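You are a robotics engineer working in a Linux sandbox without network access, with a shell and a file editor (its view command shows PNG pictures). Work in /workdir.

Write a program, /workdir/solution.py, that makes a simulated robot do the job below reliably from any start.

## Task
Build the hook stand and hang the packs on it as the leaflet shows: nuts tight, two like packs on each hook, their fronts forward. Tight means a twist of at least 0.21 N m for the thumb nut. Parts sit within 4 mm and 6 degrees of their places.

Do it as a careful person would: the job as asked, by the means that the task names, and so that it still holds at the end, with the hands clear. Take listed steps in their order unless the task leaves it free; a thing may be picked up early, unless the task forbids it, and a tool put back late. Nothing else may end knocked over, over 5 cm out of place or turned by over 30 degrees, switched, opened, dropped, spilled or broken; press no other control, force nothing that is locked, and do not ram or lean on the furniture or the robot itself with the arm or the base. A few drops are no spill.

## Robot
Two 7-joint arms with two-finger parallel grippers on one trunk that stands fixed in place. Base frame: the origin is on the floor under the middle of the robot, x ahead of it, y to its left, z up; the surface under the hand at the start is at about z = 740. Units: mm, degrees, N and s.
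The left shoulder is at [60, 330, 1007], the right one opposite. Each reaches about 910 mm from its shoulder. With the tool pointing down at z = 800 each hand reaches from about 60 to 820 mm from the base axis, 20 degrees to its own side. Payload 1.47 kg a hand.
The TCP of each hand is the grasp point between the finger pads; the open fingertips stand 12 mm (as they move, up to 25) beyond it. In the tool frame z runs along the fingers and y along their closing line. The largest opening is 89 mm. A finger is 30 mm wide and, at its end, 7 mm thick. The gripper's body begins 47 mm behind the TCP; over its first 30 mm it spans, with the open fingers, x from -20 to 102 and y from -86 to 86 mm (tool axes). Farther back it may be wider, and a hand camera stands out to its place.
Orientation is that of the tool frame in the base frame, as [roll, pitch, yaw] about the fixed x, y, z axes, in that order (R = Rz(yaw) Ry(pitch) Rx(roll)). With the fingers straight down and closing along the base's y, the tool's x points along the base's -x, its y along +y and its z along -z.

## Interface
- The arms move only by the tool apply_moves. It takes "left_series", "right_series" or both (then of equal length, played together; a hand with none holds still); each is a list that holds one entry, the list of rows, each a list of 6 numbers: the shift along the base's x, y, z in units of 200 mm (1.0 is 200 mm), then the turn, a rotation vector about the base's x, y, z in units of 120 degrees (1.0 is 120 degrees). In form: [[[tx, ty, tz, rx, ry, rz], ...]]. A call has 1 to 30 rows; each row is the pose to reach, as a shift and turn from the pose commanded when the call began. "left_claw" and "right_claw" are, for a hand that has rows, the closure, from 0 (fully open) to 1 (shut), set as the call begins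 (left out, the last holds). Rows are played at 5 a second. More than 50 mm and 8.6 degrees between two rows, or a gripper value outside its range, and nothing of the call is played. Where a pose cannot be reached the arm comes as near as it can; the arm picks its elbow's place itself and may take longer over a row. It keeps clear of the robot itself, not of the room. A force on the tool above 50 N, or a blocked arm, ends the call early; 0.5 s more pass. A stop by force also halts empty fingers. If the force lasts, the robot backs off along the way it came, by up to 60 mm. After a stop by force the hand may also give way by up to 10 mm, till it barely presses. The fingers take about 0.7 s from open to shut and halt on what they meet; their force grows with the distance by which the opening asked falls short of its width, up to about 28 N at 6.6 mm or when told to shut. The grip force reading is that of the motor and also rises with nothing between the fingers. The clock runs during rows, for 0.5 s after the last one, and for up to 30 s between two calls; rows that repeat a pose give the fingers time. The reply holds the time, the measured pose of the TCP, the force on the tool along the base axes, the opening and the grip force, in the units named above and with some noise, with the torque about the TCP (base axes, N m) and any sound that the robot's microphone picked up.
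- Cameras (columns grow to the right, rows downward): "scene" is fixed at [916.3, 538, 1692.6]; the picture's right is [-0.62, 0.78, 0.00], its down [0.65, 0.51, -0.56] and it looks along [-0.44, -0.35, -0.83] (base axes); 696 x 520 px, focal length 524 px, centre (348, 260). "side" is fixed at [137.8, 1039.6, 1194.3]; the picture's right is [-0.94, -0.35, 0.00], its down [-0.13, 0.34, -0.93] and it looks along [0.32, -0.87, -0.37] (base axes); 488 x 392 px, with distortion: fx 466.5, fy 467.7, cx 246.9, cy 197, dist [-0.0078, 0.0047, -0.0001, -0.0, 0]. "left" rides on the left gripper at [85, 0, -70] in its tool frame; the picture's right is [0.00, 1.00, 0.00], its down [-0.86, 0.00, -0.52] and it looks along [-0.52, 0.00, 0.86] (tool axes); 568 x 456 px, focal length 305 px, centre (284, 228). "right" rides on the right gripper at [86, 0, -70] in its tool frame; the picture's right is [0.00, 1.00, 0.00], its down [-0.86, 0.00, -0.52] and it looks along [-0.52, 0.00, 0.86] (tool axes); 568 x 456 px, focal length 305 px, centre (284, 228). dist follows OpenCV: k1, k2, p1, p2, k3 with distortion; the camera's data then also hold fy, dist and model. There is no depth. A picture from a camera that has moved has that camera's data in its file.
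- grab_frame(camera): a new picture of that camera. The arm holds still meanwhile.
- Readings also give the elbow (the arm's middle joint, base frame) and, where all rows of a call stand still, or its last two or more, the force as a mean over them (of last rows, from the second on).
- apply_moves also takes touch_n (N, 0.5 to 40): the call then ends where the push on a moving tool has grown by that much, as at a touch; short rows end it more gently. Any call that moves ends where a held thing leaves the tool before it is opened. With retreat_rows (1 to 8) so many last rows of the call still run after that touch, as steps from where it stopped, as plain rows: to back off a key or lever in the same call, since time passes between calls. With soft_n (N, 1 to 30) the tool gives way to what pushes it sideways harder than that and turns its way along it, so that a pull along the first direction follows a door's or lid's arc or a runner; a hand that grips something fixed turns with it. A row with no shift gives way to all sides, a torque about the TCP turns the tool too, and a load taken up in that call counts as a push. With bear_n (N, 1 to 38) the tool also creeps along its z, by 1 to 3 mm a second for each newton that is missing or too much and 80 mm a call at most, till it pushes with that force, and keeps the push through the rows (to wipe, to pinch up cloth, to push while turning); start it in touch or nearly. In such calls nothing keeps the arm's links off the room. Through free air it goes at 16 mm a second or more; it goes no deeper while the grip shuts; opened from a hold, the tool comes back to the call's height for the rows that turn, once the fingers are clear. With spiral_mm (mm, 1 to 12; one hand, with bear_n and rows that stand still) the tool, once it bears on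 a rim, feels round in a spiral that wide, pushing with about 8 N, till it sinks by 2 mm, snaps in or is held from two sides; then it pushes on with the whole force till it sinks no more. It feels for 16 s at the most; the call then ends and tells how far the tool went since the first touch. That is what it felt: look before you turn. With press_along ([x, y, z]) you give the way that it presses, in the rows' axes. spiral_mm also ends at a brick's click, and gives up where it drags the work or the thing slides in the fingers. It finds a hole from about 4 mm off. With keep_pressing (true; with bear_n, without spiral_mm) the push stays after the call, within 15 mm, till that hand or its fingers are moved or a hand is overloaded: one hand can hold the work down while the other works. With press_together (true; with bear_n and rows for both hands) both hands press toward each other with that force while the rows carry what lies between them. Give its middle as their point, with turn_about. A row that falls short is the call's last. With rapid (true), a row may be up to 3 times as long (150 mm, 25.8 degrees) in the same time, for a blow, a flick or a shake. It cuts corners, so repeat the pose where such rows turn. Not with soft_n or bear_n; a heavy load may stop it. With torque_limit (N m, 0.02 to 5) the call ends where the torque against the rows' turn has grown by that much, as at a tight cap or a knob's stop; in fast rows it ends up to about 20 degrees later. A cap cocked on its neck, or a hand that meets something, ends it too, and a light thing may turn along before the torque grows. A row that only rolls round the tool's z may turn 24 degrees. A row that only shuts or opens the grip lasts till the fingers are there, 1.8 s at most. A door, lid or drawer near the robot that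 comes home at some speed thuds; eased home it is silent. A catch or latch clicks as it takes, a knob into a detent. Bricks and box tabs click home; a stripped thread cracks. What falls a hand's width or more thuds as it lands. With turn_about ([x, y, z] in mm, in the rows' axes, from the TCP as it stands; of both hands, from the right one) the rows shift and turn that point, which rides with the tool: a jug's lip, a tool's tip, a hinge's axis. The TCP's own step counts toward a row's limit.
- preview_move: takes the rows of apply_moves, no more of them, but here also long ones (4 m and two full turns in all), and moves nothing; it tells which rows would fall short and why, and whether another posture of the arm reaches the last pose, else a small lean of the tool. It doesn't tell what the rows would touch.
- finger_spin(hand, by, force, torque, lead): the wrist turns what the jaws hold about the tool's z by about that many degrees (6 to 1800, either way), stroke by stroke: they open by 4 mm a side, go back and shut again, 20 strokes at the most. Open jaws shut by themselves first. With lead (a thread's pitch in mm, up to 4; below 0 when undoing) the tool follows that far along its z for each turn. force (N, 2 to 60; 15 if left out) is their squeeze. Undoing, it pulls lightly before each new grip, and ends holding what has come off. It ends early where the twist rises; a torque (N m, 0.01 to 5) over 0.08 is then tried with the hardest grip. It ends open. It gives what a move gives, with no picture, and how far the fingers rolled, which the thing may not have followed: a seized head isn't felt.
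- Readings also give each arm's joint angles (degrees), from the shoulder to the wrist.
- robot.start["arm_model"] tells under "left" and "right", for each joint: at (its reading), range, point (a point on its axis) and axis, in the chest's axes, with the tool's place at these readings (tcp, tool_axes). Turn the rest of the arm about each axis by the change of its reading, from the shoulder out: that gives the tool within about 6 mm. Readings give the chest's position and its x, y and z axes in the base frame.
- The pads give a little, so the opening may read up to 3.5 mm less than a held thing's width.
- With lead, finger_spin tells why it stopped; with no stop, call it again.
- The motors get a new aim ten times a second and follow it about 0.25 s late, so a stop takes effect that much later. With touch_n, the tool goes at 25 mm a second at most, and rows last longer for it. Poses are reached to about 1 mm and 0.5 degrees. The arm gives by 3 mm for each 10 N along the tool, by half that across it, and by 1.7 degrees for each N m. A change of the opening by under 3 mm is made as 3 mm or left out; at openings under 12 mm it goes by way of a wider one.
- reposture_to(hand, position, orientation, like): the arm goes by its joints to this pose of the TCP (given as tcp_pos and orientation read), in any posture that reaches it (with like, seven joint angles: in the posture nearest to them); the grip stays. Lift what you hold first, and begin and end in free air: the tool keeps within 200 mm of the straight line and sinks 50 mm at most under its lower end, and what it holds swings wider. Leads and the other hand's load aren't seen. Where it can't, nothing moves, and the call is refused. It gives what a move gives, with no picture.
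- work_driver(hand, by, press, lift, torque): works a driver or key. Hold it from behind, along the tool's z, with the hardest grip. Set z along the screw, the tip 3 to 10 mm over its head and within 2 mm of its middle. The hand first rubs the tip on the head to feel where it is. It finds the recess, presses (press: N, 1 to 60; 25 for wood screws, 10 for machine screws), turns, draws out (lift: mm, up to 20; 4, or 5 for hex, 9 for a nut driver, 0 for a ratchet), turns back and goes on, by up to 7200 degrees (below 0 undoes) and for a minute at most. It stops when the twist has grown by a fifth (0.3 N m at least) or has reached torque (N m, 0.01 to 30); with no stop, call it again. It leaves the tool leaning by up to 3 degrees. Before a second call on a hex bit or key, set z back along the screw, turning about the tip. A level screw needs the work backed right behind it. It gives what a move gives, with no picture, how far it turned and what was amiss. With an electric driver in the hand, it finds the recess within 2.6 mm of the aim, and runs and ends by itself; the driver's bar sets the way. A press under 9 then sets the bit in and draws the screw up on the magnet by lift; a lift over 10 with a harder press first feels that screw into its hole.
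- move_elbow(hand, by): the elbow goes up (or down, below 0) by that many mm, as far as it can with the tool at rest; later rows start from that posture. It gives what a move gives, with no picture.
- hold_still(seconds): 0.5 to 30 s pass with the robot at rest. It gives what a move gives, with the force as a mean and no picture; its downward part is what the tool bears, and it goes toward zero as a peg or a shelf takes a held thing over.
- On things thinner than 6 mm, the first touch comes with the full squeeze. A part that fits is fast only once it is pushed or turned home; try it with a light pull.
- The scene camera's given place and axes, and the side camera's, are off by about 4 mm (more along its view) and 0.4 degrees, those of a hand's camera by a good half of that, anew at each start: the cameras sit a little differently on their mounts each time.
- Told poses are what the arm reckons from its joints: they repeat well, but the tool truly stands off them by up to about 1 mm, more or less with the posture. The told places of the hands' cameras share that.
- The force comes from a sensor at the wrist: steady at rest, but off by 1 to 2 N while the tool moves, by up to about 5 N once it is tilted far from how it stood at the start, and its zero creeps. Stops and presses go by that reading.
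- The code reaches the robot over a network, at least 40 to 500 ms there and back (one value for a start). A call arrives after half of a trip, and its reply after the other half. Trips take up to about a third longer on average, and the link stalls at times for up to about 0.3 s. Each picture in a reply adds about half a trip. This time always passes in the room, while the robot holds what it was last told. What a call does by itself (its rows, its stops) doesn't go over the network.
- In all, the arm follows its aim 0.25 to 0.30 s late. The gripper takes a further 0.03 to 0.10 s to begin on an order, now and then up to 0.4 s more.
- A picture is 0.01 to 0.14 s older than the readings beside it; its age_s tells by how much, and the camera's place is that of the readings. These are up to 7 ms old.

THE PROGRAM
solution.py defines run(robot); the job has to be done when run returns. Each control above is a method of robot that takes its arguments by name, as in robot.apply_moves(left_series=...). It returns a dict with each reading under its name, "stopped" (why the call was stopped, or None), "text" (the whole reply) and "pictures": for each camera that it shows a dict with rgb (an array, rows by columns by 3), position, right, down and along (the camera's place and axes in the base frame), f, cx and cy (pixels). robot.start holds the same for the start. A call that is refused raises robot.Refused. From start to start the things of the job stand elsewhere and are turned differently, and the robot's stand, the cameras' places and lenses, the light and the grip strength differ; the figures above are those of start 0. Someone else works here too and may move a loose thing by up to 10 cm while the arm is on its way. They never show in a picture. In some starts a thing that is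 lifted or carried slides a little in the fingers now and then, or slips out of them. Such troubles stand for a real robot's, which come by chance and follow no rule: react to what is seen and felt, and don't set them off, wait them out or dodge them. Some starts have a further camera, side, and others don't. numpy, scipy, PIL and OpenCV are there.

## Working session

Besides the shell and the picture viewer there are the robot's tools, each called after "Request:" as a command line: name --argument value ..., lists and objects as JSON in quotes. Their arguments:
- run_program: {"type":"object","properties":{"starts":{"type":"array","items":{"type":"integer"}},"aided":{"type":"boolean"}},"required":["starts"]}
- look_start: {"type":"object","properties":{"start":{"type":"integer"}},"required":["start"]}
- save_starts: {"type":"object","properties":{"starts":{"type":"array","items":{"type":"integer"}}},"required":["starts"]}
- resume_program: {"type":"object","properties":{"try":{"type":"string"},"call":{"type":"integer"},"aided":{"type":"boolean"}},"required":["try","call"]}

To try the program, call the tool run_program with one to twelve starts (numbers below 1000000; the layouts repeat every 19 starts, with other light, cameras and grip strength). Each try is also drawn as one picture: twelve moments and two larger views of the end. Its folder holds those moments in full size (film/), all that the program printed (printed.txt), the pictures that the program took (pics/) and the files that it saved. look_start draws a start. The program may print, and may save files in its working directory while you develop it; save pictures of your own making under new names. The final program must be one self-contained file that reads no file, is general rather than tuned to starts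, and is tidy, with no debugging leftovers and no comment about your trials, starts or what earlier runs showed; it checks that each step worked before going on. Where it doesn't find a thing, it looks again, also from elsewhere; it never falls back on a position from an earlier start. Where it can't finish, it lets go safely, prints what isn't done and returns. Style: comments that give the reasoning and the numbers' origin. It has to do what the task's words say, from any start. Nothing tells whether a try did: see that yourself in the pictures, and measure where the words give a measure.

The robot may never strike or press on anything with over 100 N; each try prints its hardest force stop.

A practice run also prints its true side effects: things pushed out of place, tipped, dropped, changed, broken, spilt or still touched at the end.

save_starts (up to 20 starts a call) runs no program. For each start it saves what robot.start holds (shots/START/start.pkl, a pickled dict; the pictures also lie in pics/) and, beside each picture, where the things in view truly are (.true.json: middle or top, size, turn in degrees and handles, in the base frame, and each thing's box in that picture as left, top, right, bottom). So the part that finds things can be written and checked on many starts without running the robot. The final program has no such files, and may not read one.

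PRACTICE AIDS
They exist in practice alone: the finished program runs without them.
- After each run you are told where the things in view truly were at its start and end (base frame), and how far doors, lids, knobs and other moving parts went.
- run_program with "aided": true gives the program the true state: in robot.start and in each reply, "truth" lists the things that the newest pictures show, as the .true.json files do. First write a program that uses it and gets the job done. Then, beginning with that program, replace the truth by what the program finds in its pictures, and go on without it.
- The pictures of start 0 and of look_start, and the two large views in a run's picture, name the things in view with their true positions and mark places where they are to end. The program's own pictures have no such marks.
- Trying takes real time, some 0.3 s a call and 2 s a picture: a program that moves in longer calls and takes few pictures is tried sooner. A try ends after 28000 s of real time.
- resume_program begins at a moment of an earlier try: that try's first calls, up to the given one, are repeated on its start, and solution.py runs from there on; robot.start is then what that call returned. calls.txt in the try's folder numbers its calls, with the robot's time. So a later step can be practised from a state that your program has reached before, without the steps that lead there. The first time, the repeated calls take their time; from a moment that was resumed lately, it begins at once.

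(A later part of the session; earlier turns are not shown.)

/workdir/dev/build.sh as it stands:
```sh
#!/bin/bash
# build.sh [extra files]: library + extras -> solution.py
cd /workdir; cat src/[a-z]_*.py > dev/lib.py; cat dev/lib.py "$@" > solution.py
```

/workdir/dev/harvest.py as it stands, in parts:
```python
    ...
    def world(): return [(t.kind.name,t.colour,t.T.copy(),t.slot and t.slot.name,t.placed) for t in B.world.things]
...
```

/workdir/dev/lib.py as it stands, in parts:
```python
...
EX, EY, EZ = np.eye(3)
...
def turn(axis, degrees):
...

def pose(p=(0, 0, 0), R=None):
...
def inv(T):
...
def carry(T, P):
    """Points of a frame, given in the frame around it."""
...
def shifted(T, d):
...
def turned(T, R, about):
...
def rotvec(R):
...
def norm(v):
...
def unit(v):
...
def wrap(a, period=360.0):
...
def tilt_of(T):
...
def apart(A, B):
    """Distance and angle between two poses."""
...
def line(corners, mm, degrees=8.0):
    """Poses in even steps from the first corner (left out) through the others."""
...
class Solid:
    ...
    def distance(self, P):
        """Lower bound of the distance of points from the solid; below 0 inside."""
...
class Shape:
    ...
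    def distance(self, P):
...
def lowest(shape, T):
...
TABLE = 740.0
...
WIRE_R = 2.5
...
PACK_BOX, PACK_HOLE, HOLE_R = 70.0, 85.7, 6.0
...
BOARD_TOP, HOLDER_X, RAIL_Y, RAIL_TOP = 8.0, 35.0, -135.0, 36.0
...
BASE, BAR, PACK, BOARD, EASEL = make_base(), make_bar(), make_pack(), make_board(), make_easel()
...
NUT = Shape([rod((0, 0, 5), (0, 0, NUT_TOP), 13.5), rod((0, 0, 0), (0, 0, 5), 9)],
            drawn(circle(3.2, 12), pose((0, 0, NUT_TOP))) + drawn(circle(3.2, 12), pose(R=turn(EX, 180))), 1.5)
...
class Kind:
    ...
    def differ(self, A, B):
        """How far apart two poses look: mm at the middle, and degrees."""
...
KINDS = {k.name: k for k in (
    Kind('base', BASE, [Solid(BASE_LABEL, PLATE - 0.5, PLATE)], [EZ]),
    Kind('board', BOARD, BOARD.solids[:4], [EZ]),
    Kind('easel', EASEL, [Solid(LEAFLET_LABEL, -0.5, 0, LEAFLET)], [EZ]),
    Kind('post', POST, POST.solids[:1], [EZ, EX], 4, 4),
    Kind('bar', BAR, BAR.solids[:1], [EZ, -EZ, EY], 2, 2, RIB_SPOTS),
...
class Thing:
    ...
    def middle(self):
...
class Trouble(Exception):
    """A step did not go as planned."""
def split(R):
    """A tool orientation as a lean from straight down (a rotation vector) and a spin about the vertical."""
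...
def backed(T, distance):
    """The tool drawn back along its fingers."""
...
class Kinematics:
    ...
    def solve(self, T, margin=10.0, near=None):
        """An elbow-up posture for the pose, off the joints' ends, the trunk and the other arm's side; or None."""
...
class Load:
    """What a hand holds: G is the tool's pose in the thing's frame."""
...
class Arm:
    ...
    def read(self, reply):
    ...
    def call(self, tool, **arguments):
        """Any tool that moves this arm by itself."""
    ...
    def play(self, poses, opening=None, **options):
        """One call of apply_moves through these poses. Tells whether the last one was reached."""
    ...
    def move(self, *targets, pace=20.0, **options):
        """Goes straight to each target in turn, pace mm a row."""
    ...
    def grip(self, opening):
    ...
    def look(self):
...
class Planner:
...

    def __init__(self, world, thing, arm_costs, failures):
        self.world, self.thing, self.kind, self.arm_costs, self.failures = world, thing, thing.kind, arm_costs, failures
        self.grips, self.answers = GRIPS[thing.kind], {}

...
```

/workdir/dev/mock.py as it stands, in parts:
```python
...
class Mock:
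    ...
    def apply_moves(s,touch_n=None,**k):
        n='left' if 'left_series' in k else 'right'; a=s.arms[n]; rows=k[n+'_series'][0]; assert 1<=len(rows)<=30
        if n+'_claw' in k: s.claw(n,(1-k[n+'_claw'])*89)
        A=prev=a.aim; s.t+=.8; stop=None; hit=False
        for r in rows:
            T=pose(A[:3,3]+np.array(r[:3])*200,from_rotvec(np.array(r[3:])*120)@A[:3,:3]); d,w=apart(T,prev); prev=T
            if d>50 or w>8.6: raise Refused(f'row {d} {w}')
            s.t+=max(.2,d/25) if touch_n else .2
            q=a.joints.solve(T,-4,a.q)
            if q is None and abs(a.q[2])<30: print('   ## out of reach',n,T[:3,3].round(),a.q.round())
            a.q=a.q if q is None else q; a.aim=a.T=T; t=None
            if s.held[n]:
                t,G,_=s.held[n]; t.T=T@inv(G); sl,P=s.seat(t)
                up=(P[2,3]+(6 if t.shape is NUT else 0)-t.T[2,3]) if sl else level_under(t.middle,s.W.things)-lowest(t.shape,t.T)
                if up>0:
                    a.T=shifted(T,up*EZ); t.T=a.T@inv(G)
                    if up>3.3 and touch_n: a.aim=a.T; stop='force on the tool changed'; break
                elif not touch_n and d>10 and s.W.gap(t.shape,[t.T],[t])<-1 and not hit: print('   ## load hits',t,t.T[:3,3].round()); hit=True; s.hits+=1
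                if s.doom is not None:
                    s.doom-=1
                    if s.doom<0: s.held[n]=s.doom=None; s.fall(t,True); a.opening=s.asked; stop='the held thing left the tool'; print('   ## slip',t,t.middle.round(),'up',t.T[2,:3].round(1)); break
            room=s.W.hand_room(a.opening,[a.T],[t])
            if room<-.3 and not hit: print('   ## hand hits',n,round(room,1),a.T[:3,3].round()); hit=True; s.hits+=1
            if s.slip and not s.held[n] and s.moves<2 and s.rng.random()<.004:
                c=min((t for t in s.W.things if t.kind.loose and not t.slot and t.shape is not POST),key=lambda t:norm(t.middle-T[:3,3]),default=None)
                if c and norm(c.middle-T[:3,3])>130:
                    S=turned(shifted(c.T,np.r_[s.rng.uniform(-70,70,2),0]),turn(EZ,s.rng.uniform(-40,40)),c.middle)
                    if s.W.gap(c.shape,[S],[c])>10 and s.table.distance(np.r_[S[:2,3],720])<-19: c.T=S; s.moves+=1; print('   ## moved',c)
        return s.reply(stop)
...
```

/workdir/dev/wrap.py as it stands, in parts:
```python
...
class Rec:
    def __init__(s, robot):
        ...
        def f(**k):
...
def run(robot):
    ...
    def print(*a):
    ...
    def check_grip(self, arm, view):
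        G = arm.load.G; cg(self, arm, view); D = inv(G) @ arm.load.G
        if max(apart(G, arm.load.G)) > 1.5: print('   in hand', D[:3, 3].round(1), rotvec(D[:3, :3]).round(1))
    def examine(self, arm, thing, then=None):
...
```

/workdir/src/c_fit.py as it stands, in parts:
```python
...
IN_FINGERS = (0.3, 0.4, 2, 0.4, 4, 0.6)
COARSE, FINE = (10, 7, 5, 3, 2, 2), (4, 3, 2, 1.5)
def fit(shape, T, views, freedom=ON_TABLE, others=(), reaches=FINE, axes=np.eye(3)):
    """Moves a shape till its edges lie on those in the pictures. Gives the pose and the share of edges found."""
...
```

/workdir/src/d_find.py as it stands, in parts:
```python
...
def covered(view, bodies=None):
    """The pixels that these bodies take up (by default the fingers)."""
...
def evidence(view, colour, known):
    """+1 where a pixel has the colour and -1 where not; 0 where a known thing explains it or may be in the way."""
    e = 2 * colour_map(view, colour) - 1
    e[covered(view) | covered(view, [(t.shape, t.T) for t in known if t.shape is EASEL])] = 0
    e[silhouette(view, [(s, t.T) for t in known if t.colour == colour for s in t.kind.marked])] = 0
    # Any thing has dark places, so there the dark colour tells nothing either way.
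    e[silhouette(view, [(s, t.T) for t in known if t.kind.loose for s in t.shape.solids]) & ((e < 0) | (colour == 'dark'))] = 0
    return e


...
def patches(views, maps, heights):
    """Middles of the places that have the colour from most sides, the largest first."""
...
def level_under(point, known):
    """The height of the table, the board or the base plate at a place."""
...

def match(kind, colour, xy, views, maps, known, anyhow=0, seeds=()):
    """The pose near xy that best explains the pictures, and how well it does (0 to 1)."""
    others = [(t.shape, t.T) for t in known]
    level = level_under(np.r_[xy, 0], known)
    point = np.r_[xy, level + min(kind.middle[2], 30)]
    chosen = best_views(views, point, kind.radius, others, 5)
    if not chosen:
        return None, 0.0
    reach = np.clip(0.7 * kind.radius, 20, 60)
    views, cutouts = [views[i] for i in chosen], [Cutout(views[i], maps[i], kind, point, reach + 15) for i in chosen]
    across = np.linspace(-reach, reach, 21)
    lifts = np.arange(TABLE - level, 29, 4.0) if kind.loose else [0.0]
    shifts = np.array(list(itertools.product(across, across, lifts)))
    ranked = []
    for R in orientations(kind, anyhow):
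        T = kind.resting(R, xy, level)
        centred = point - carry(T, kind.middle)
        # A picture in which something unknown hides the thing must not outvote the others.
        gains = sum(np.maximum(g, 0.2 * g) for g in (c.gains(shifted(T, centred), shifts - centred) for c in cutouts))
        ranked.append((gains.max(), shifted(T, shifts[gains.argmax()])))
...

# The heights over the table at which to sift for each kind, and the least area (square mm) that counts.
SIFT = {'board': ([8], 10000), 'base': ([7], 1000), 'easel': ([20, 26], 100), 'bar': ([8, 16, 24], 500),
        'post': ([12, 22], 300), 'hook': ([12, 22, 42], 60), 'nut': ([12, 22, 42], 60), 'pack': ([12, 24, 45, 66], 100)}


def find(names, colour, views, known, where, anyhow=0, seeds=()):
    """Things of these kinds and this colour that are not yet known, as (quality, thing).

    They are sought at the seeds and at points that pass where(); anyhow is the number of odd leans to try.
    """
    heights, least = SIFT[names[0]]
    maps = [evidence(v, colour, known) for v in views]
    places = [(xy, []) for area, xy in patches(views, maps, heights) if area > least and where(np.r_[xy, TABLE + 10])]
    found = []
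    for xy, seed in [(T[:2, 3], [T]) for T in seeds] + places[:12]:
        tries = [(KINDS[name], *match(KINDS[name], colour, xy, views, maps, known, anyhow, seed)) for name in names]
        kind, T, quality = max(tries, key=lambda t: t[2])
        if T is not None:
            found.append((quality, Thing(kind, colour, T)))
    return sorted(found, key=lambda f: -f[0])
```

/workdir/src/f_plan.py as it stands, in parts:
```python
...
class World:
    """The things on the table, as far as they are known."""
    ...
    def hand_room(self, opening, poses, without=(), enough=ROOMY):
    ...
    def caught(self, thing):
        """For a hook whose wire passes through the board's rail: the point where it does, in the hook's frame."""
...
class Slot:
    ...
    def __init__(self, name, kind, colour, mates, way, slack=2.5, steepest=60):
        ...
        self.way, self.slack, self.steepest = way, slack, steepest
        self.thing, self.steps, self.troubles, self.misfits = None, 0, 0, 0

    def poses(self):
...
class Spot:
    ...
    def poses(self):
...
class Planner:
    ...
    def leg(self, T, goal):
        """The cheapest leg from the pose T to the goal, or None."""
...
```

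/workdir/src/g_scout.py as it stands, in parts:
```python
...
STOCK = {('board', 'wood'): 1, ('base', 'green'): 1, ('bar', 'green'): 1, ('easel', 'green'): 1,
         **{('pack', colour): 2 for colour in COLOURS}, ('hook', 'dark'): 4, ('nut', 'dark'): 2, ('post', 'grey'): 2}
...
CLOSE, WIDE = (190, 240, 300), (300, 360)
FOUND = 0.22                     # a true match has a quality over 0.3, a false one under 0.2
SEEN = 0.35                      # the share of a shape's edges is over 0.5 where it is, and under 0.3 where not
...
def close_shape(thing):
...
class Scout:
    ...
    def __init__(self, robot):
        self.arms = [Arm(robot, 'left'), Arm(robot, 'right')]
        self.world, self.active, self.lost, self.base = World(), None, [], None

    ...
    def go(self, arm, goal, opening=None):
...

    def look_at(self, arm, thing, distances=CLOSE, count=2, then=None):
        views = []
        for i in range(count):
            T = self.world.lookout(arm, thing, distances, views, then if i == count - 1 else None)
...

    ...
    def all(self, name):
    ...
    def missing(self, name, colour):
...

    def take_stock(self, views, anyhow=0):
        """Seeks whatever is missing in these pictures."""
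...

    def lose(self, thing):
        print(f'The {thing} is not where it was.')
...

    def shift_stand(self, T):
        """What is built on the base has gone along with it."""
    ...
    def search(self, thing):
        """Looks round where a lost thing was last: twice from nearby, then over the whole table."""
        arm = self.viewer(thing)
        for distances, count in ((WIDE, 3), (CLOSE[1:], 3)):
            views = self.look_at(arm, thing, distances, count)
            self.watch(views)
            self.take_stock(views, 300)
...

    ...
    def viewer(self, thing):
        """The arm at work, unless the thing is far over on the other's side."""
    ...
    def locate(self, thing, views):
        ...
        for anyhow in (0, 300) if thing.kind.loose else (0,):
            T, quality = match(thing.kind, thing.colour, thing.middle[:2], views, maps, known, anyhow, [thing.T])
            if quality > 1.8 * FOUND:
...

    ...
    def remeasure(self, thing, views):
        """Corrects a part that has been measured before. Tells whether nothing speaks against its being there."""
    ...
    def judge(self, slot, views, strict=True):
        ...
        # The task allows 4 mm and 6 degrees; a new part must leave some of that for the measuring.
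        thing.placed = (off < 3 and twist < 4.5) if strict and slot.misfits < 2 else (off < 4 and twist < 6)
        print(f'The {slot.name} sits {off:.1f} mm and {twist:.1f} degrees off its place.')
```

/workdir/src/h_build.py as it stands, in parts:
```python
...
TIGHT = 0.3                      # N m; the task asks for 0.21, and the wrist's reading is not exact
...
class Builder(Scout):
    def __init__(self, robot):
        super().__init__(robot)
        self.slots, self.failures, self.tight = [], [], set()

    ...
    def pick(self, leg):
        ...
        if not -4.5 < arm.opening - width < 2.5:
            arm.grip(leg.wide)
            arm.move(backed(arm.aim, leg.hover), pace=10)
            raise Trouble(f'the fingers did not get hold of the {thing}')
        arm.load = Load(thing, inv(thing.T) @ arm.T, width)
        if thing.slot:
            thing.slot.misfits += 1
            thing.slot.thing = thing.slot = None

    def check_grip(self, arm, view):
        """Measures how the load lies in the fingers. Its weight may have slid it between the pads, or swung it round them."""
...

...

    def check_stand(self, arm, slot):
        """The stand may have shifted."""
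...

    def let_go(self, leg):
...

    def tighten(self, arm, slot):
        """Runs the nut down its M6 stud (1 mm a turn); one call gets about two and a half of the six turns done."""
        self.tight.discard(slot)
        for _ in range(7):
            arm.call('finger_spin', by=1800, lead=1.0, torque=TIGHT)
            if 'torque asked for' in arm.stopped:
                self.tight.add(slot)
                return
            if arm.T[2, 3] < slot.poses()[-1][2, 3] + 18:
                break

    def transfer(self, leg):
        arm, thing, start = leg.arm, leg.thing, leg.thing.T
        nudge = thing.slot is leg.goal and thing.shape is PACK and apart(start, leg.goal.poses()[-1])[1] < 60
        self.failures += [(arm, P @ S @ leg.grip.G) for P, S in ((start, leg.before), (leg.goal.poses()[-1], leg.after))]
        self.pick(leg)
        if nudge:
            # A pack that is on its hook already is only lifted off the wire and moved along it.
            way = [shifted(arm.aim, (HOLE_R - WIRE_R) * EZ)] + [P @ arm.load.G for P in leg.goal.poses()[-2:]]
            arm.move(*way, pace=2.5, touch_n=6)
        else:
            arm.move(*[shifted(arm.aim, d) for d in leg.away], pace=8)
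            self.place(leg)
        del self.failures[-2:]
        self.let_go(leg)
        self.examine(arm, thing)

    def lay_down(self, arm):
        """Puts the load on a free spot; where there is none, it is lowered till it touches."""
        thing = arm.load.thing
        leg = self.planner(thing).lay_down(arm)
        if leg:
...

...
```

View /tmp/a.png

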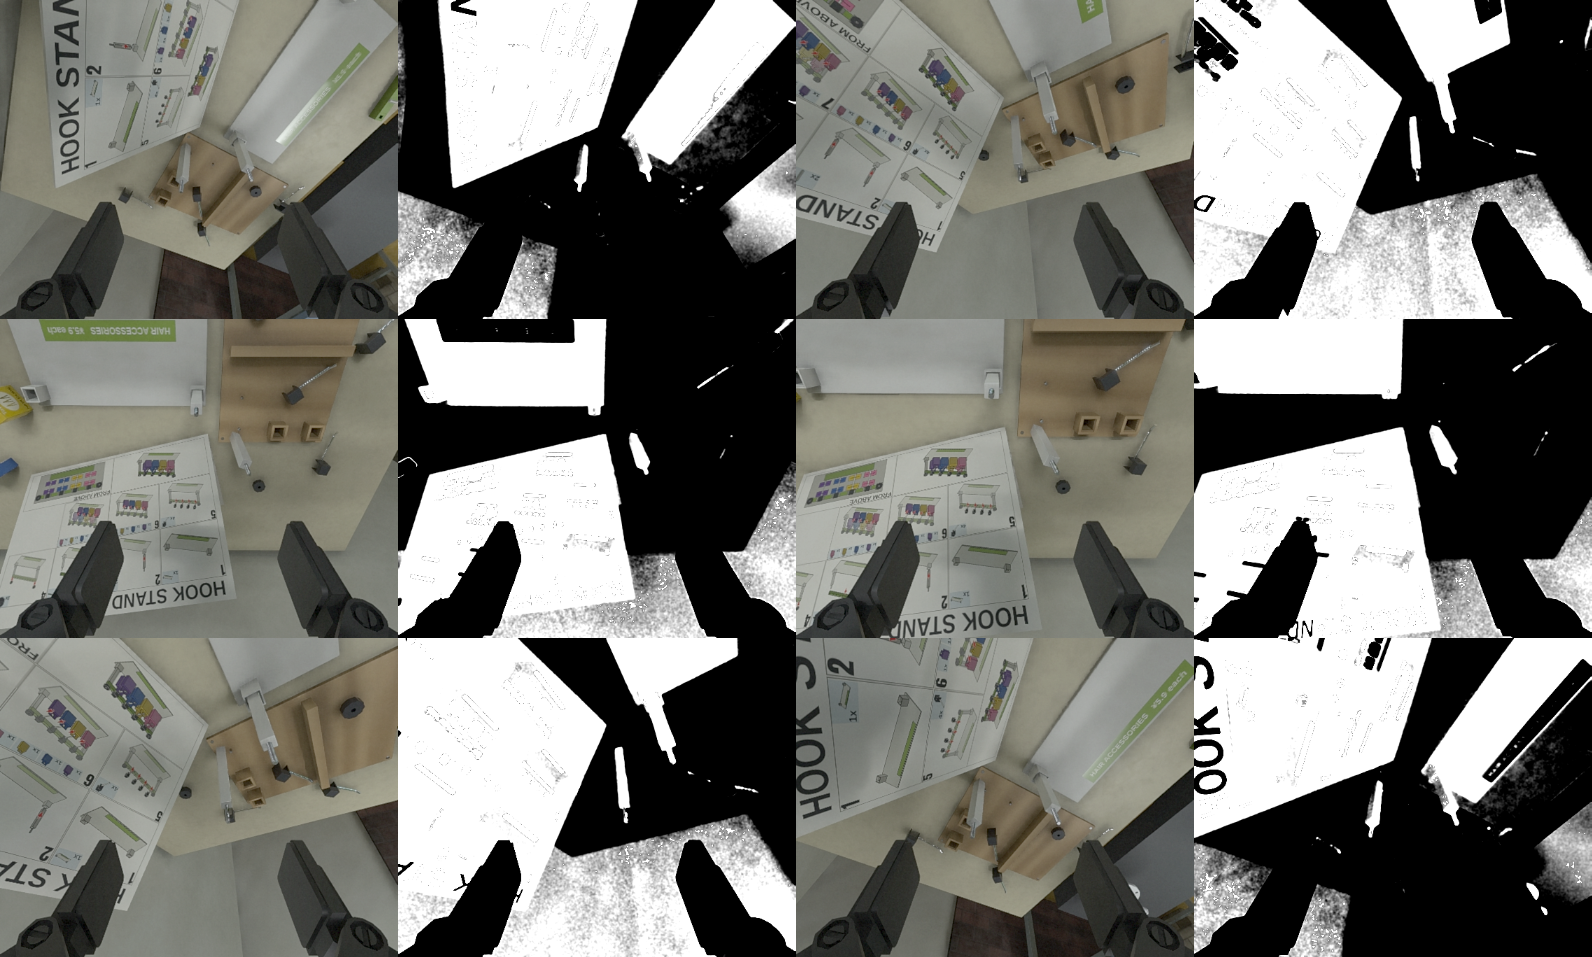

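```bash
cd /workdir && python - <<'E'
def sub(p,a,b,n=1):
    s=open(p).read(); assert s.count(a)>=1,(p,a); open(p,'w').write(s.replace(a,b) if n==0 else s.replace(a,b,n))
def between(p,a,b,new):
    s=open(p).read(); i=s.index(a); j=s.index(b,i); open(p,'w').write(s[:i]+new+s[j:])
H='src/h_build.py'; G='src/g_scout.py'; D='src/d_find.py'; F='src/f_plan.py'
# ---- handling
between(H,"    def check_grip(","    def check_stand(",'''    def lift(self, leg):
        """Takes the load from where it lies, gently; if it is held fast, it is left there."""
        arm, crossing = leg.arm, self.world.caught(leg.thing)
        if crossing:
            self.free_wire(arm, leg.thing.T, crossing)
        start = arm.aim
        if not arm.move(*[shifted(start, d) for d in leg.away], pace=8, touch_n=8):
            arm.move(start, pace=5, touch_n=8)
            self.back_off(leg)
            raise Trouble(f'the {leg.thing} does not come free')

    @staticmethod
    def free_wire(arm, T, crossing):
        """A wire that lies through the rail binds when it is lifted slowly, so it is drawn out in one short stroke.

        Where the saddle is right against the rail, the wire is first tipped, and the stroke leads away from the rail.
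        """
        if crossing[1] < -30:
            arm.play([shifted(arm.aim, 60 * EZ - 10 * T[:3, 1])] * 3, rapid=True)
        else:
            arm.move(shifted(arm.aim, 5 * EZ), shifted(turned(arm.aim, turn(T[:3, 0], 7), carry(T, crossing)), 5 * EZ), pace=4)
            arm.play([shifted(arm.aim, 35 * EZ + 22 * T[:3, 1])] * 3)

    def check_grip(self, arm, view):
        """Measures how the load lies in the fingers, and tells whether it is seen there.

        Its weight may have slid it between the pads, or swung it round them.
        """
        load, closing = arm.load, view.tool[:3, 1]
        shape, taken, pads = close_shape(load.thing), view.tool @ inv(load.G), carry(view.tool, (0, 0, 15))
        # One picture hardly tells a shift along the line of sight, so the load is only free to go downward.
        across = unit(np.cross(closing, 0.01 * view.tool[:3, 2] - EZ))
        axes = np.c_[across, closing, np.cross(across, closing)]
        best = fit(shape, taken, [view], IN_FINGERS, axes=axes)
        seeds = [shifted(turned(taken, turn(closing, a), pads), down * axes[:, 2])
                 for down, a in itertools.product((0, 2.5, 5, 8, 11, 14), (0, -5, 5, -10, 10, -16, 16))]
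        other = max((fit(shape, S, [view], IN_FINGERS, reaches=COARSE[3:], axes=axes) for S in seeds), key=lambda f: f[1])
        T, share = other if other[1] > best[1] + 0.1 else best
        # Smaller changes than these are within the error of this measurement.
        if share > SEEN and (norm(carry(inv(T), pads) - carry(inv(taken), pads)) > 1.4 or apart(T, taken)[1] > 2.8):
            load.G, load.thing.T = inv(T) @ view.tool, T
        return share > SEEN

    def insert(self, leg, way, attempt):
        """Feels along the way in. Tells whether the part is to be let go there; if not, the hand is back at the start."""
        arm, threading = leg.arm, leg.goal.mates and leg.thing.shape is PACK
        # A pack must not push the light stand about. Other parts are aimed 3 mm deep, which presses them home with 5 N.
        ahead = way if threading else way[:-1] + [shifted(way[-1], -3 * EZ)]
        arm.move(*ahead, pace=3.0, touch_n=2.5 + attempt if threading else 7)
        stop, short = arm.T, way[-1][:3, 3] - arm.T[:3, 3]
        if (norm(short) if threading else -short[2]) < leg.goal.slack:
            return True
        passed = sum(apart(T, way[-1])[0] > norm(short) for T in way)
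        arm.move(between(stop, way[max(passed, 1) - 1], 0.3), pace=2)
        if arm.move(*way[max(passed, 1) - 1::-1], pace=4, touch_n=5):
            return False
        # What does not come back has taken hold; pulling at it would drag the stand.
        arm.move(stop, pace=3, touch_n=5)
        return True

    def place(self, leg):
        arm, goal, thing = leg.arm, leg.goal, leg.thing

        def way():
            return [P @ leg.after @ arm.load.G for P in goal.poses()]

        for attempt in range(6):
            if apart(arm.aim, way()[0])[0] > 8 or apart(arm.aim, way()[0])[1] > 4:
                self.go(arm, way()[0])
            view = arm.look()
            if not self.check_grip(arm, view) and goal.mates:
                raise Trouble(f'the {thing} is not seen in the fingers as it was taken')
            if self.world.hand_room(leg.grip.width, line(way(), 15), [thing]) < 0.3 or arm.joints.solve(way()[-1], 2) is None:
                raise Trouble(f'the {thing} has slid too far in the fingers')
            if not all([self.remeasure(m.thing, [view]) for m in goal.mates]):
                self.check_stand(arm, goal)
            elif apart(arm.aim, way()[0])[0] < 8:
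                # If the aim was not good enough, the next tries go a little round it.
                side = 0.6 * attempt * turn(EZ, 137 * attempt) @ EX if attempt > 1 else 0 * EX
                if self.insert(leg, [shifted(T, side) for T in way()], attempt):
                    return
        raise Trouble(f'the {thing} does not go in')

''')
sub(H,'''            arm.grip(leg.wide)
            arm.move(backed(arm.aim, leg.hover), pace=10)
            raise Trouble(f'the fingers did not get hold of the {thing}')
        arm.load = Load(thing, inv(thing.T) @ arm.T, width)
        if thing.slot:
            thing.slot.misfits += 1
            thing.slot.thing = thing.slot = None
''','''            self.back_off(leg)
            raise Trouble(f'the fingers did not get hold of the {thing}')
        arm.load = Load(thing, inv(thing.T) @ arm.T, width)
        if thing.slot:
            thing.slot.misfits += 1
            thing.slot.thing = thing.slot = None

    def back_off(self, leg):
        arm, arm.load = leg.arm, None
        arm.grip(leg.wide)
        arm.move(backed(arm.aim, leg.hover), pace=10)
        self.claim(leg.thing)
''')
between(H,"    def tighten(","    def lay_down(",'''    def tighten(self, arm, slot):
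        """Runs the nut down its M6 stud (1 mm a turn); one call gets about two and a half of the six turns done."""
        seat = slot.poses()[-1][2, 3]
        for _ in range(6):
            arm.call('finger_spin', by=1800, lead=1.0, torque=TIGHT)
            slot.fast = 'torque asked for' in arm.stopped
            if slot.fast:
                return
            # The fingers ride up on the nut. At this height their tips are on its rim and clear of the bar's ribs.
            arm.move(shifted(arm.aim, (seat + 34 - arm.aim[2, 3]) * EZ), pace=2, touch_n=5)

    def transfer(self, leg):
        arm, thing, start = leg.arm, leg.thing, leg.thing.T
        nudge = thing.slot is leg.goal and thing.shape in (PACK, NUT) and apart(start, leg.goal.poses()[-1])[1] < 60
        self.failures += [(arm, P @ S @ leg.grip.G) for P, S in ((start, leg.before), (leg.goal.poses()[-1], leg.after))]
        self.pick(leg)
        if nudge and thing.shape is NUT:
            # A nut that may be on the thread is never pulled; it is only set on it and turned further.
            arm.move(shifted(arm.aim, leg.goal.poses()[-1][:3, 3] - thing.T[:3, 3]), pace=2.5, touch_n=6)
        elif nudge:
            # A pack that is on its hook already is only lifted off the wire and moved along it.
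            way = [shifted(arm.aim, (HOLE_R - WIRE_R) * EZ)] + [P @ arm.load.G for P in leg.goal.poses()[-2:]]
            arm.move(*way, pace=2.5, touch_n=6)
        else:
            self.lift(leg)
            self.place(leg)
        del self.failures[-2:]
        self.let_go(leg)
        self.examine(arm, thing)

''')
sub(H,"self.slots, self.failures, self.tight = [], [], set()","self.failures = []")
sub(G,"self.world, self.active, self.lost, self.base = World(), None, [], None","self.world, self.active, self.lost, self.base, self.slots = World(), None, [], None, []")
sub(F,"self.thing, self.steps, self.troubles, self.misfits = None, 0, 0, 0","self.thing, self.steps, self.troubles, self.misfits = None, 0, 0, 0\n        self.fast = kind != 'nut'")
sub(G,"thing.placed = (off < 3 and twist < 4.5) if strict and slot.misfits < 2 else (off < 4 and twist < 6)","thing.placed = slot.fast and ((off < 3 and twist < 4.5) if strict and slot.misfits < 2 else (off < 4 and twist < 6))")
# ---- search
between(G,"    def take_stock(","    def lose(",'''    def waiting(self, kind, colour):
        """The first empty slot for such a part, if its mates are there."""
        slots = [s for s in self.slots if s.kind is kind and s.colour == colour and not s.thing]
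        return [s for s in slots[:1] if all(m.thing for m in s.mates)]

    def claim(self, thing):
        """A part that is on the way into its slot, upright, counts as being in it."""
        for slot in self.waiting(thing.kind, thing.colour):
            if tilt_of(thing.T) < 30 and min(thing.kind.differ(thing.T, P)[0] for P in line(slot.poses()[1:] or slot.poses(), 3) + slot.poses()[:1]) < 12:
                thing.slot, thing.placed, slot.thing = slot, False, thing

    def take_stock(self, views, anyhow=0):
        """Seeks whatever is missing in these pictures: on the ground, and then, once there is one, on the stand."""
        table, things = self.world.table, self.world.things
        floors = [0] + [ON_STAND for bar in self.all('bar') if bar.slot]
        for floor, (name, colour) in itertools.product(floors, STOCK):
            if self.missing(name, colour) == 0:
                continue
            # Hooks and nuts have one colour, so each dark place is tried as both. Posts come in the board's holders.
            names = ['hook', 'nut'] if colour == 'dark' else [name]
            seeds = [t.T @ pose((x, 0, BOARD_TOP)) for t in self.all('board') for x in (-HOLDER_X, HOLDER_X) if name == 'post']
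            seeds += [P for slot in self.waiting(KINDS[name], colour) for P in line(slot.poses(), 12)]
            where = (lambda p: BASE.distance(carry(inv(self.base.T), p)) < 60) if floor else self.open_ground
            for quality, thing in find(names, colour, views, list(things), where, floor, anyhow, () if floor else seeds):
                new = all(norm(t.middle - thing.middle) > 16 for t in things if t.kind.loose)
                if quality > FOUND and new and table.distance(thing.middle) < -8 and self.missing(thing.kind.name, colour):
                    if name == 'base':
                        self.shift_stand(thing.T)
                    things.append(self.base if name == 'base' else thing)
                    self.claim(thing)
        self.lost = [t for t in self.lost if self.missing(t.kind.name, t.colour)]

''')
sub(G,'''        """Looks round where a lost thing was last: twice from nearby, then over the whole table."""
        arm = self.viewer(thing)
        for distances, count in ((WIDE, 3), (CLOSE[1:], 3)):
            views = self.look_at(arm, thing, distances, count)
''','''        """Looks round where a lost thing was last, or where it would fall: twice from nearby, then over the whole table."""
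        if thing.kind.loose:
            thing.T = shifted(thing.T, (TABLE + 40 - thing.middle[2]) * EZ)
        arm, views = self.viewer(thing), []
        for distances in (WIDE, CLOSE[1:]):
            views = self.look_at(arm, thing, distances, 3, earlier=views)
''')
sub(G,'''    def look_at(self, arm, thing, distances=CLOSE, count=2, then=None):
        views = []
''','''    def look_at(self, arm, thing, distances=CLOSE, count=2, then=None, earlier=()):
        views = list(earlier)
''')
sub(G,'''            T, quality = match(thing.kind, thing.colour, thing.middle[:2], views, maps, known, anyhow, [thing.T])''','''            T, quality = match(thing.kind, thing.colour, thing.middle[:2], views, maps, known, floor_of(thing.kind, thing.T), anyhow, [thing.T])''')
sub(D,'''def match(kind, colour, xy, views, maps, known, anyhow=0, seeds=()):
    """The pose near xy that best explains the pictures, and how well it does (0 to 1)."""
    others = [(t.shape, t.T) for t in known]
    level = level_under(np.r_[xy, 0], known)
''','''def floor_of(kind, T):
    """How far over the table a thing is to be sought again; 0 for one on the ground."""
    height = lowest(kind.shape, T) - TABLE
    return height if height > 29 else 0


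def match(kind, colour, xy, views, maps, known, floor=0, anyhow=0, seeds=()):
    """The pose near xy that best explains the pictures, and how well it does (0 to 1)."""
    others = [(t.shape, t.T) for t in known]
    level = TABLE + floor if floor else level_under(np.r_[xy, 0], known)
''')
sub(D,"    lifts = np.arange(TABLE - level, 29, 4.0) if kind.loose else [0.0]","    lifts = np.arange(-24 if floor else TABLE - level, 29, 4.0) if kind.loose else [0.0]")
between(D,"# The heights over the table at which to sift","def find(",'''# The heights over the table at which to sift for each kind, and the least area (square mm) that counts.
SIFT = {'board': ([8], 10000), 'base': ([7], 1000), 'easel': ([20, 26], 100), 'bar': ([8, 16, 24], 500),
        'post': ([12, 22, 90], 100), 'hook': ([12, 22, 42], 60), 'nut': ([12, 22, 42], 60), 'pack': ([12, 24, 45, 66], 100)}
ON_STAND = 135.0                 # height of the bar and the wires over the table


''')
s=open(D).read(); i=s.index("def find(")
s=s[:i]+'''def find(names, colour, views, known, where, floor=0, anyhow=0, seeds=()):
    """Things of these kinds and this colour that are not yet known, as (quality, thing).

    They are sought at the seeds and at points that pass where(); anyhow is the number of odd leans to try.
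    """
    heights, least = SIFT[names[0]]
    maps = [evidence(v, colour, known) for v in views]
    places = [(xy, floor, anyhow, []) for area, xy in patches(views, maps, np.add(heights, floor))
              if area > least and where(np.r_[xy, TABLE + 10])]
    found = []
    for xy, *how in [(T[:2, 3], floor_of(KINDS[names[0]], T), 0, [T]) for T in seeds] + places[:12]:
        tries = [(KINDS[name], *match(KINDS[name], colour, xy, views, maps, known, *how)) for name in names]
        kind, T, quality = max(tries, key=lambda t: t[2])
        if T is not None:
            found.append((quality, Thing(kind, colour, T)))
    return sorted(found, key=lambda f: -f[0])
'''
open(D,'w').write(s)
sub(D,'''    e[covered(view) | covered(view, [(t.shape, t.T) for t in known if t.shape is EASEL])] = 0
''','''    e[covered(view) | covered(view, [(t.shape, t.T) for t in known if t.shape is EASEL or (t.shape is BASE and colour == 'grey')])] = 0
''')
sub('dev/wrap.py',"G = arm.load.G; cg(self, arm, view); D = inv(G) @ arm.load.G\n        if max(apart(G, arm.load.G)) > 1.5: print('   in hand', D[:3, 3].round(1), rotvec(D[:3, :3]).round(1))","G = arm.load.G; ok = cg(self, arm, view); D = inv(G) @ arm.load.G\n        if max(apart(G, arm.load.G)) > 0.1: print('   in hand', D[:3, 3].round(1), rotvec(D[:3, :3]).round(1))\n        return ok")
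E
bash dev/build.sh dev/wrap.py; cat dev/t_stock.py
```

```text
"""first survey of recorded tries (or old survey sets by number) -> what is found, against the truth"""
import sys,time; sys.path.insert(0,'/workdir/dev')
from replay import *
import lib as L
from lib import *
import data
NAMES={'base':'base','post':'post','crossbar':'bar','saddle':'hook','pack':'pack'}
def stock(name):
    if name.isdigit():
        d,cams,vs=data.load(int(name)); vs=[v for v in vs if v.tag=='survey']; start,truth=d['start'],d['truth']
    else:
        vs,cams,R=views(name,L); vs=vs[:20]; start=R.start; truth=start.get('truth',[])
    class S: pass
    S.start=start; B=Builder(S)
    for a in B.arms: a.camera=cams[a.name]; a.camera.table=table_colour([v for v in vs if v.name==a.name])
    B.world.table=table_outline(vs); B.find_base(vs)
    return B,vs,truth,start
if __name__=='__main__':
  for name in sys.argv[1:]:
    t0=time.process_time(); B,vs,truth,start=stock(name)
    if not B.base: print(name,'NO BASE'); continue
    Q={}; f0=L.find
    def f(names,*a):
        r=f0(names,*a); Q.update({t:q for q,t in r}); return r
    L.find=f; B.take_stock(vs); L.find=f0
    err=[]
    for t in truth:
        k=next(v for a,v in NAMES.items() if a in t['name']); c=np.array(t['centre'])
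        e=min([norm(carry(x.T,x.shape.middle)-c) for x in B.all(k)]+[999])
        if e>3.5: err.append((k,round(e,1)))
    low=sorted((round(q,2),str(t)) for t,q in Q.items() if t in B.world.things)[:3]; rej=sorted(((round(q,2),str(t)) for t,q in Q.items() if t not in B.world.things),reverse=True)[:3]
    print(name,'missing',[k for k in STOCK if B.missing(*k)],'err',err,'low',low,'rej',rej,'nuts',[(*t.middle.round().astype(int).tolist(),round(tilt_of(t.T))) for t in B.all('nut')],f'{time.process_time()-t0:.0f}s'.replace('np.float64',''),flush=True)
    if name.isdigit(): pickle.dump(dict(start=start,table=B.world.table.V[:4,:2],things=[(t.kind.name,t.colour,t.T) for t in B.world.things]),open(f'/workdir/dev/world{name}.pkl','wb'))
```

```bash
cd /workdir && cat > dev/ed.py <<'E'
def sub(p,a,b,n=1):
    s=open(p).read(); assert s.count(a)>=1,(p,a); open(p,'w').write(s.replace(a,b) if n==0 else s.replace(a,b,n))
def between(p,a,b,new):
    s=open(p).read(); i=s.index(a); j=s.index(b,i) if b else len(s); open(p,'w').write(s[:i]+new+s[j:])
A,B,C,D,E,F,G,H=['/workdir/src/'+n+'.py' for n in 'a_geom b_parts c_fit d_find e_arm f_plan g_scout h_build'.split()]
E
python - <<'E'
import sys; sys.path.insert(0,'/workdir/dev')
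from ed import *
sub(G,"if tilt_of(thing.T) < 30 and min(thing.kind.differ(thing.T, P)[0] for P in line(slot.poses()[1:] or slot.poses(), 3) + slot.poses()[:1]) < 12:",
"if not thing.slot and tilt_of(thing.T) < 30 and min(thing.kind.differ(thing.T, P)[0] for P in line(slot.poses(), 3)) < 12:")
# daring grips after setbacks
sub(F,'''    def __init__(self, world, thing, arm_costs, failures):
        self.world, self.thing, self.kind, self.arm_costs, self.failures = world, thing, thing.kind, arm_costs, failures
''','''    def __init__(self, world, thing, arm_costs, failures):
        self.world, self.thing, self.kind, self.arm_costs, self.failures = world, thing, thing.kind, arm_costs, failures
''')
sub('/workdir/dev/mock.py',"if d>50 or w>8.6: raise","if (d>50 or w>8.6) and not k.get('rapid'): raise")
E
bash dev/build.sh dev/wrap.py; (timeout 560 python dev/mock.py 16 0.15 3 > /tmp/m1.txt 2>&1 & timeout 560 python dev/mock.py 14 0.25 5 > /tmp/m2.txt 2>&1; wait); cut -c1-150 /tmp/m1.txt /tmp/m2.txt
```

```text
   ## moved bar
[118s cpu 50] left post -> left post cost 0.1 tilts 0 0
[152s cpu 54] left post -> right post cost 5.8 tilts 15 15
[188s cpu 56] left bar -> crossbar cost 2.1 tilts 0 0
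[223s cpu 58] left nut -> left nut cost 1.2 tilts 0 0
[408s cpu 60] left nut -> spot cost 1.6 tilts 0 0
[455s cpu 64] right nut -> right nut cost 1.2 tilts 0 0
[643s cpu 67] left hook -> hook 1 cost 2.4 tilts 0 0
[683s cpu 69] left hook -> hook 2 cost 2.4 tilts 0 0
[718s cpu 72] left hook -> hook 3 cost 2.7 tilts 0 0
[754s cpu 78] left hook -> spot cost 3.7 tilts 0 0
[786s cpu 80] left hook -> hook 4 cost 5.8 tilts 7 8
[839s cpu 85] right pink pack -> back pink pack cost 3.8 tilts 8 8
[887s cpu 92] right yellow pack -> back yellow pack cost 4.1 tilts 0 0
[936s cpu 98] right blue pack -> back blue pack cost 4.2 tilts 0 0
[983s cpu 106] right purple pack -> back purple pack cost 9.9 tilts 8 8
[1025s cpu 108] right pink pack -> front pink pack cost 1.7 tilts 0 0
[1067s cpu 112] right yellow pack -> front yellow pack cost 4.3 tilts 0 0
[1107s cpu 115] right blue pack -> front blue pack cost 4.3 tilts 0 0
[1151s cpu 119] right purple pack -> front purple pack cost 5.2 tilts 0 0
The stand is built and all packs hang on it.
layout ['16', '0.15', '3'] sim 1206 pics 154 calls 320 cpu 122 hits 0 filled 17
   ## moved yellow pack
[119s cpu 49] left post -> left post cost 0.1 tilts 0 0
[154s cpu 51] left post -> right post cost 0.2 tilts 0 0
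The yellow pack is not where it was.
[220s cpu 65] right bar -> crossbar cost 2.2 tilts 0 0
[257s cpu 67] right nut -> left nut cost 1.3 tilts 0 0
[462s cpu 70] left nut -> right nut cost 1.5 tilts 0 0
   ## moved yellow pack
[661s cpu 75] left hook -> hook 1 cost 2.7 tilts 0 0
[696s cpu 78] left hook -> hook 2 cost 2.6 tilts 0 0
[733s cpu 81] left hook -> hook 3 cost 6.5 tilts 0 0
The yellow pack is not where it was.
[787s cpu 93] right hook -> spot cost 24.3 tilts 60 30
   ## slip hook [306. 175. 759.] up [ 0. -1.  0.]
Setback: the hook slipped out of the fingers.
The hook is not where it was.
[821s cpu 101] left hook -> spot cost 26.0 tilts 30 60
[853s cpu 103] left hook -> hook 4 cost 3.3 tilts 0 0
[915s cpu 107] right pink pack -> back pink pack cost 3.1 tilts 0 0
[969s cpu 112] right yellow pack -> back yellow pack cost 4.2 tilts 0 0
[1021s cpu 119] right blue pack -> back blue pack cost 4.3 tilts 0 0
[1074s cpu 124] right purple pack -> back purple pack cost 4.6 tilts 0 0
   ## slip purple pack [ 366. -335.  751.] up [ 0. -1.  0.]
Setback: the purple pack slipped out of the fingers.
The purple pack is not where it was.
[1109s cpu 138] right purple pack -> back purple pack cost 7.0 tilts 0 0
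[1167s cpu 140] right pink pack -> front pink pack cost 0.5 tilts 0 0
   ## slip pink pack [ 381. -483.  789.] up [0. 0. 1.]
Setback: the pink pack slipped out of the fingers.
The pink pack is not where it was.
[1192s cpu 144] right pink pack -> front pink pack cost 1.0 tilts 0 0
[1239s cpu 148] right yellow pack -> front yellow pack cost 4.4 tilts 0 0
[1278s cpu 151] right blue pack -> front blue pack cost 5.0 tilts 0 0
[1310s cpu 152] right purple pack -> front purple pack cost 23.3 tilts 53 38
The stand is built and all packs hang on it.
layout ['14', '0.25', '5'] sim 1374 pics 180 calls 361 cpu 156 hits 0 filled 17
```

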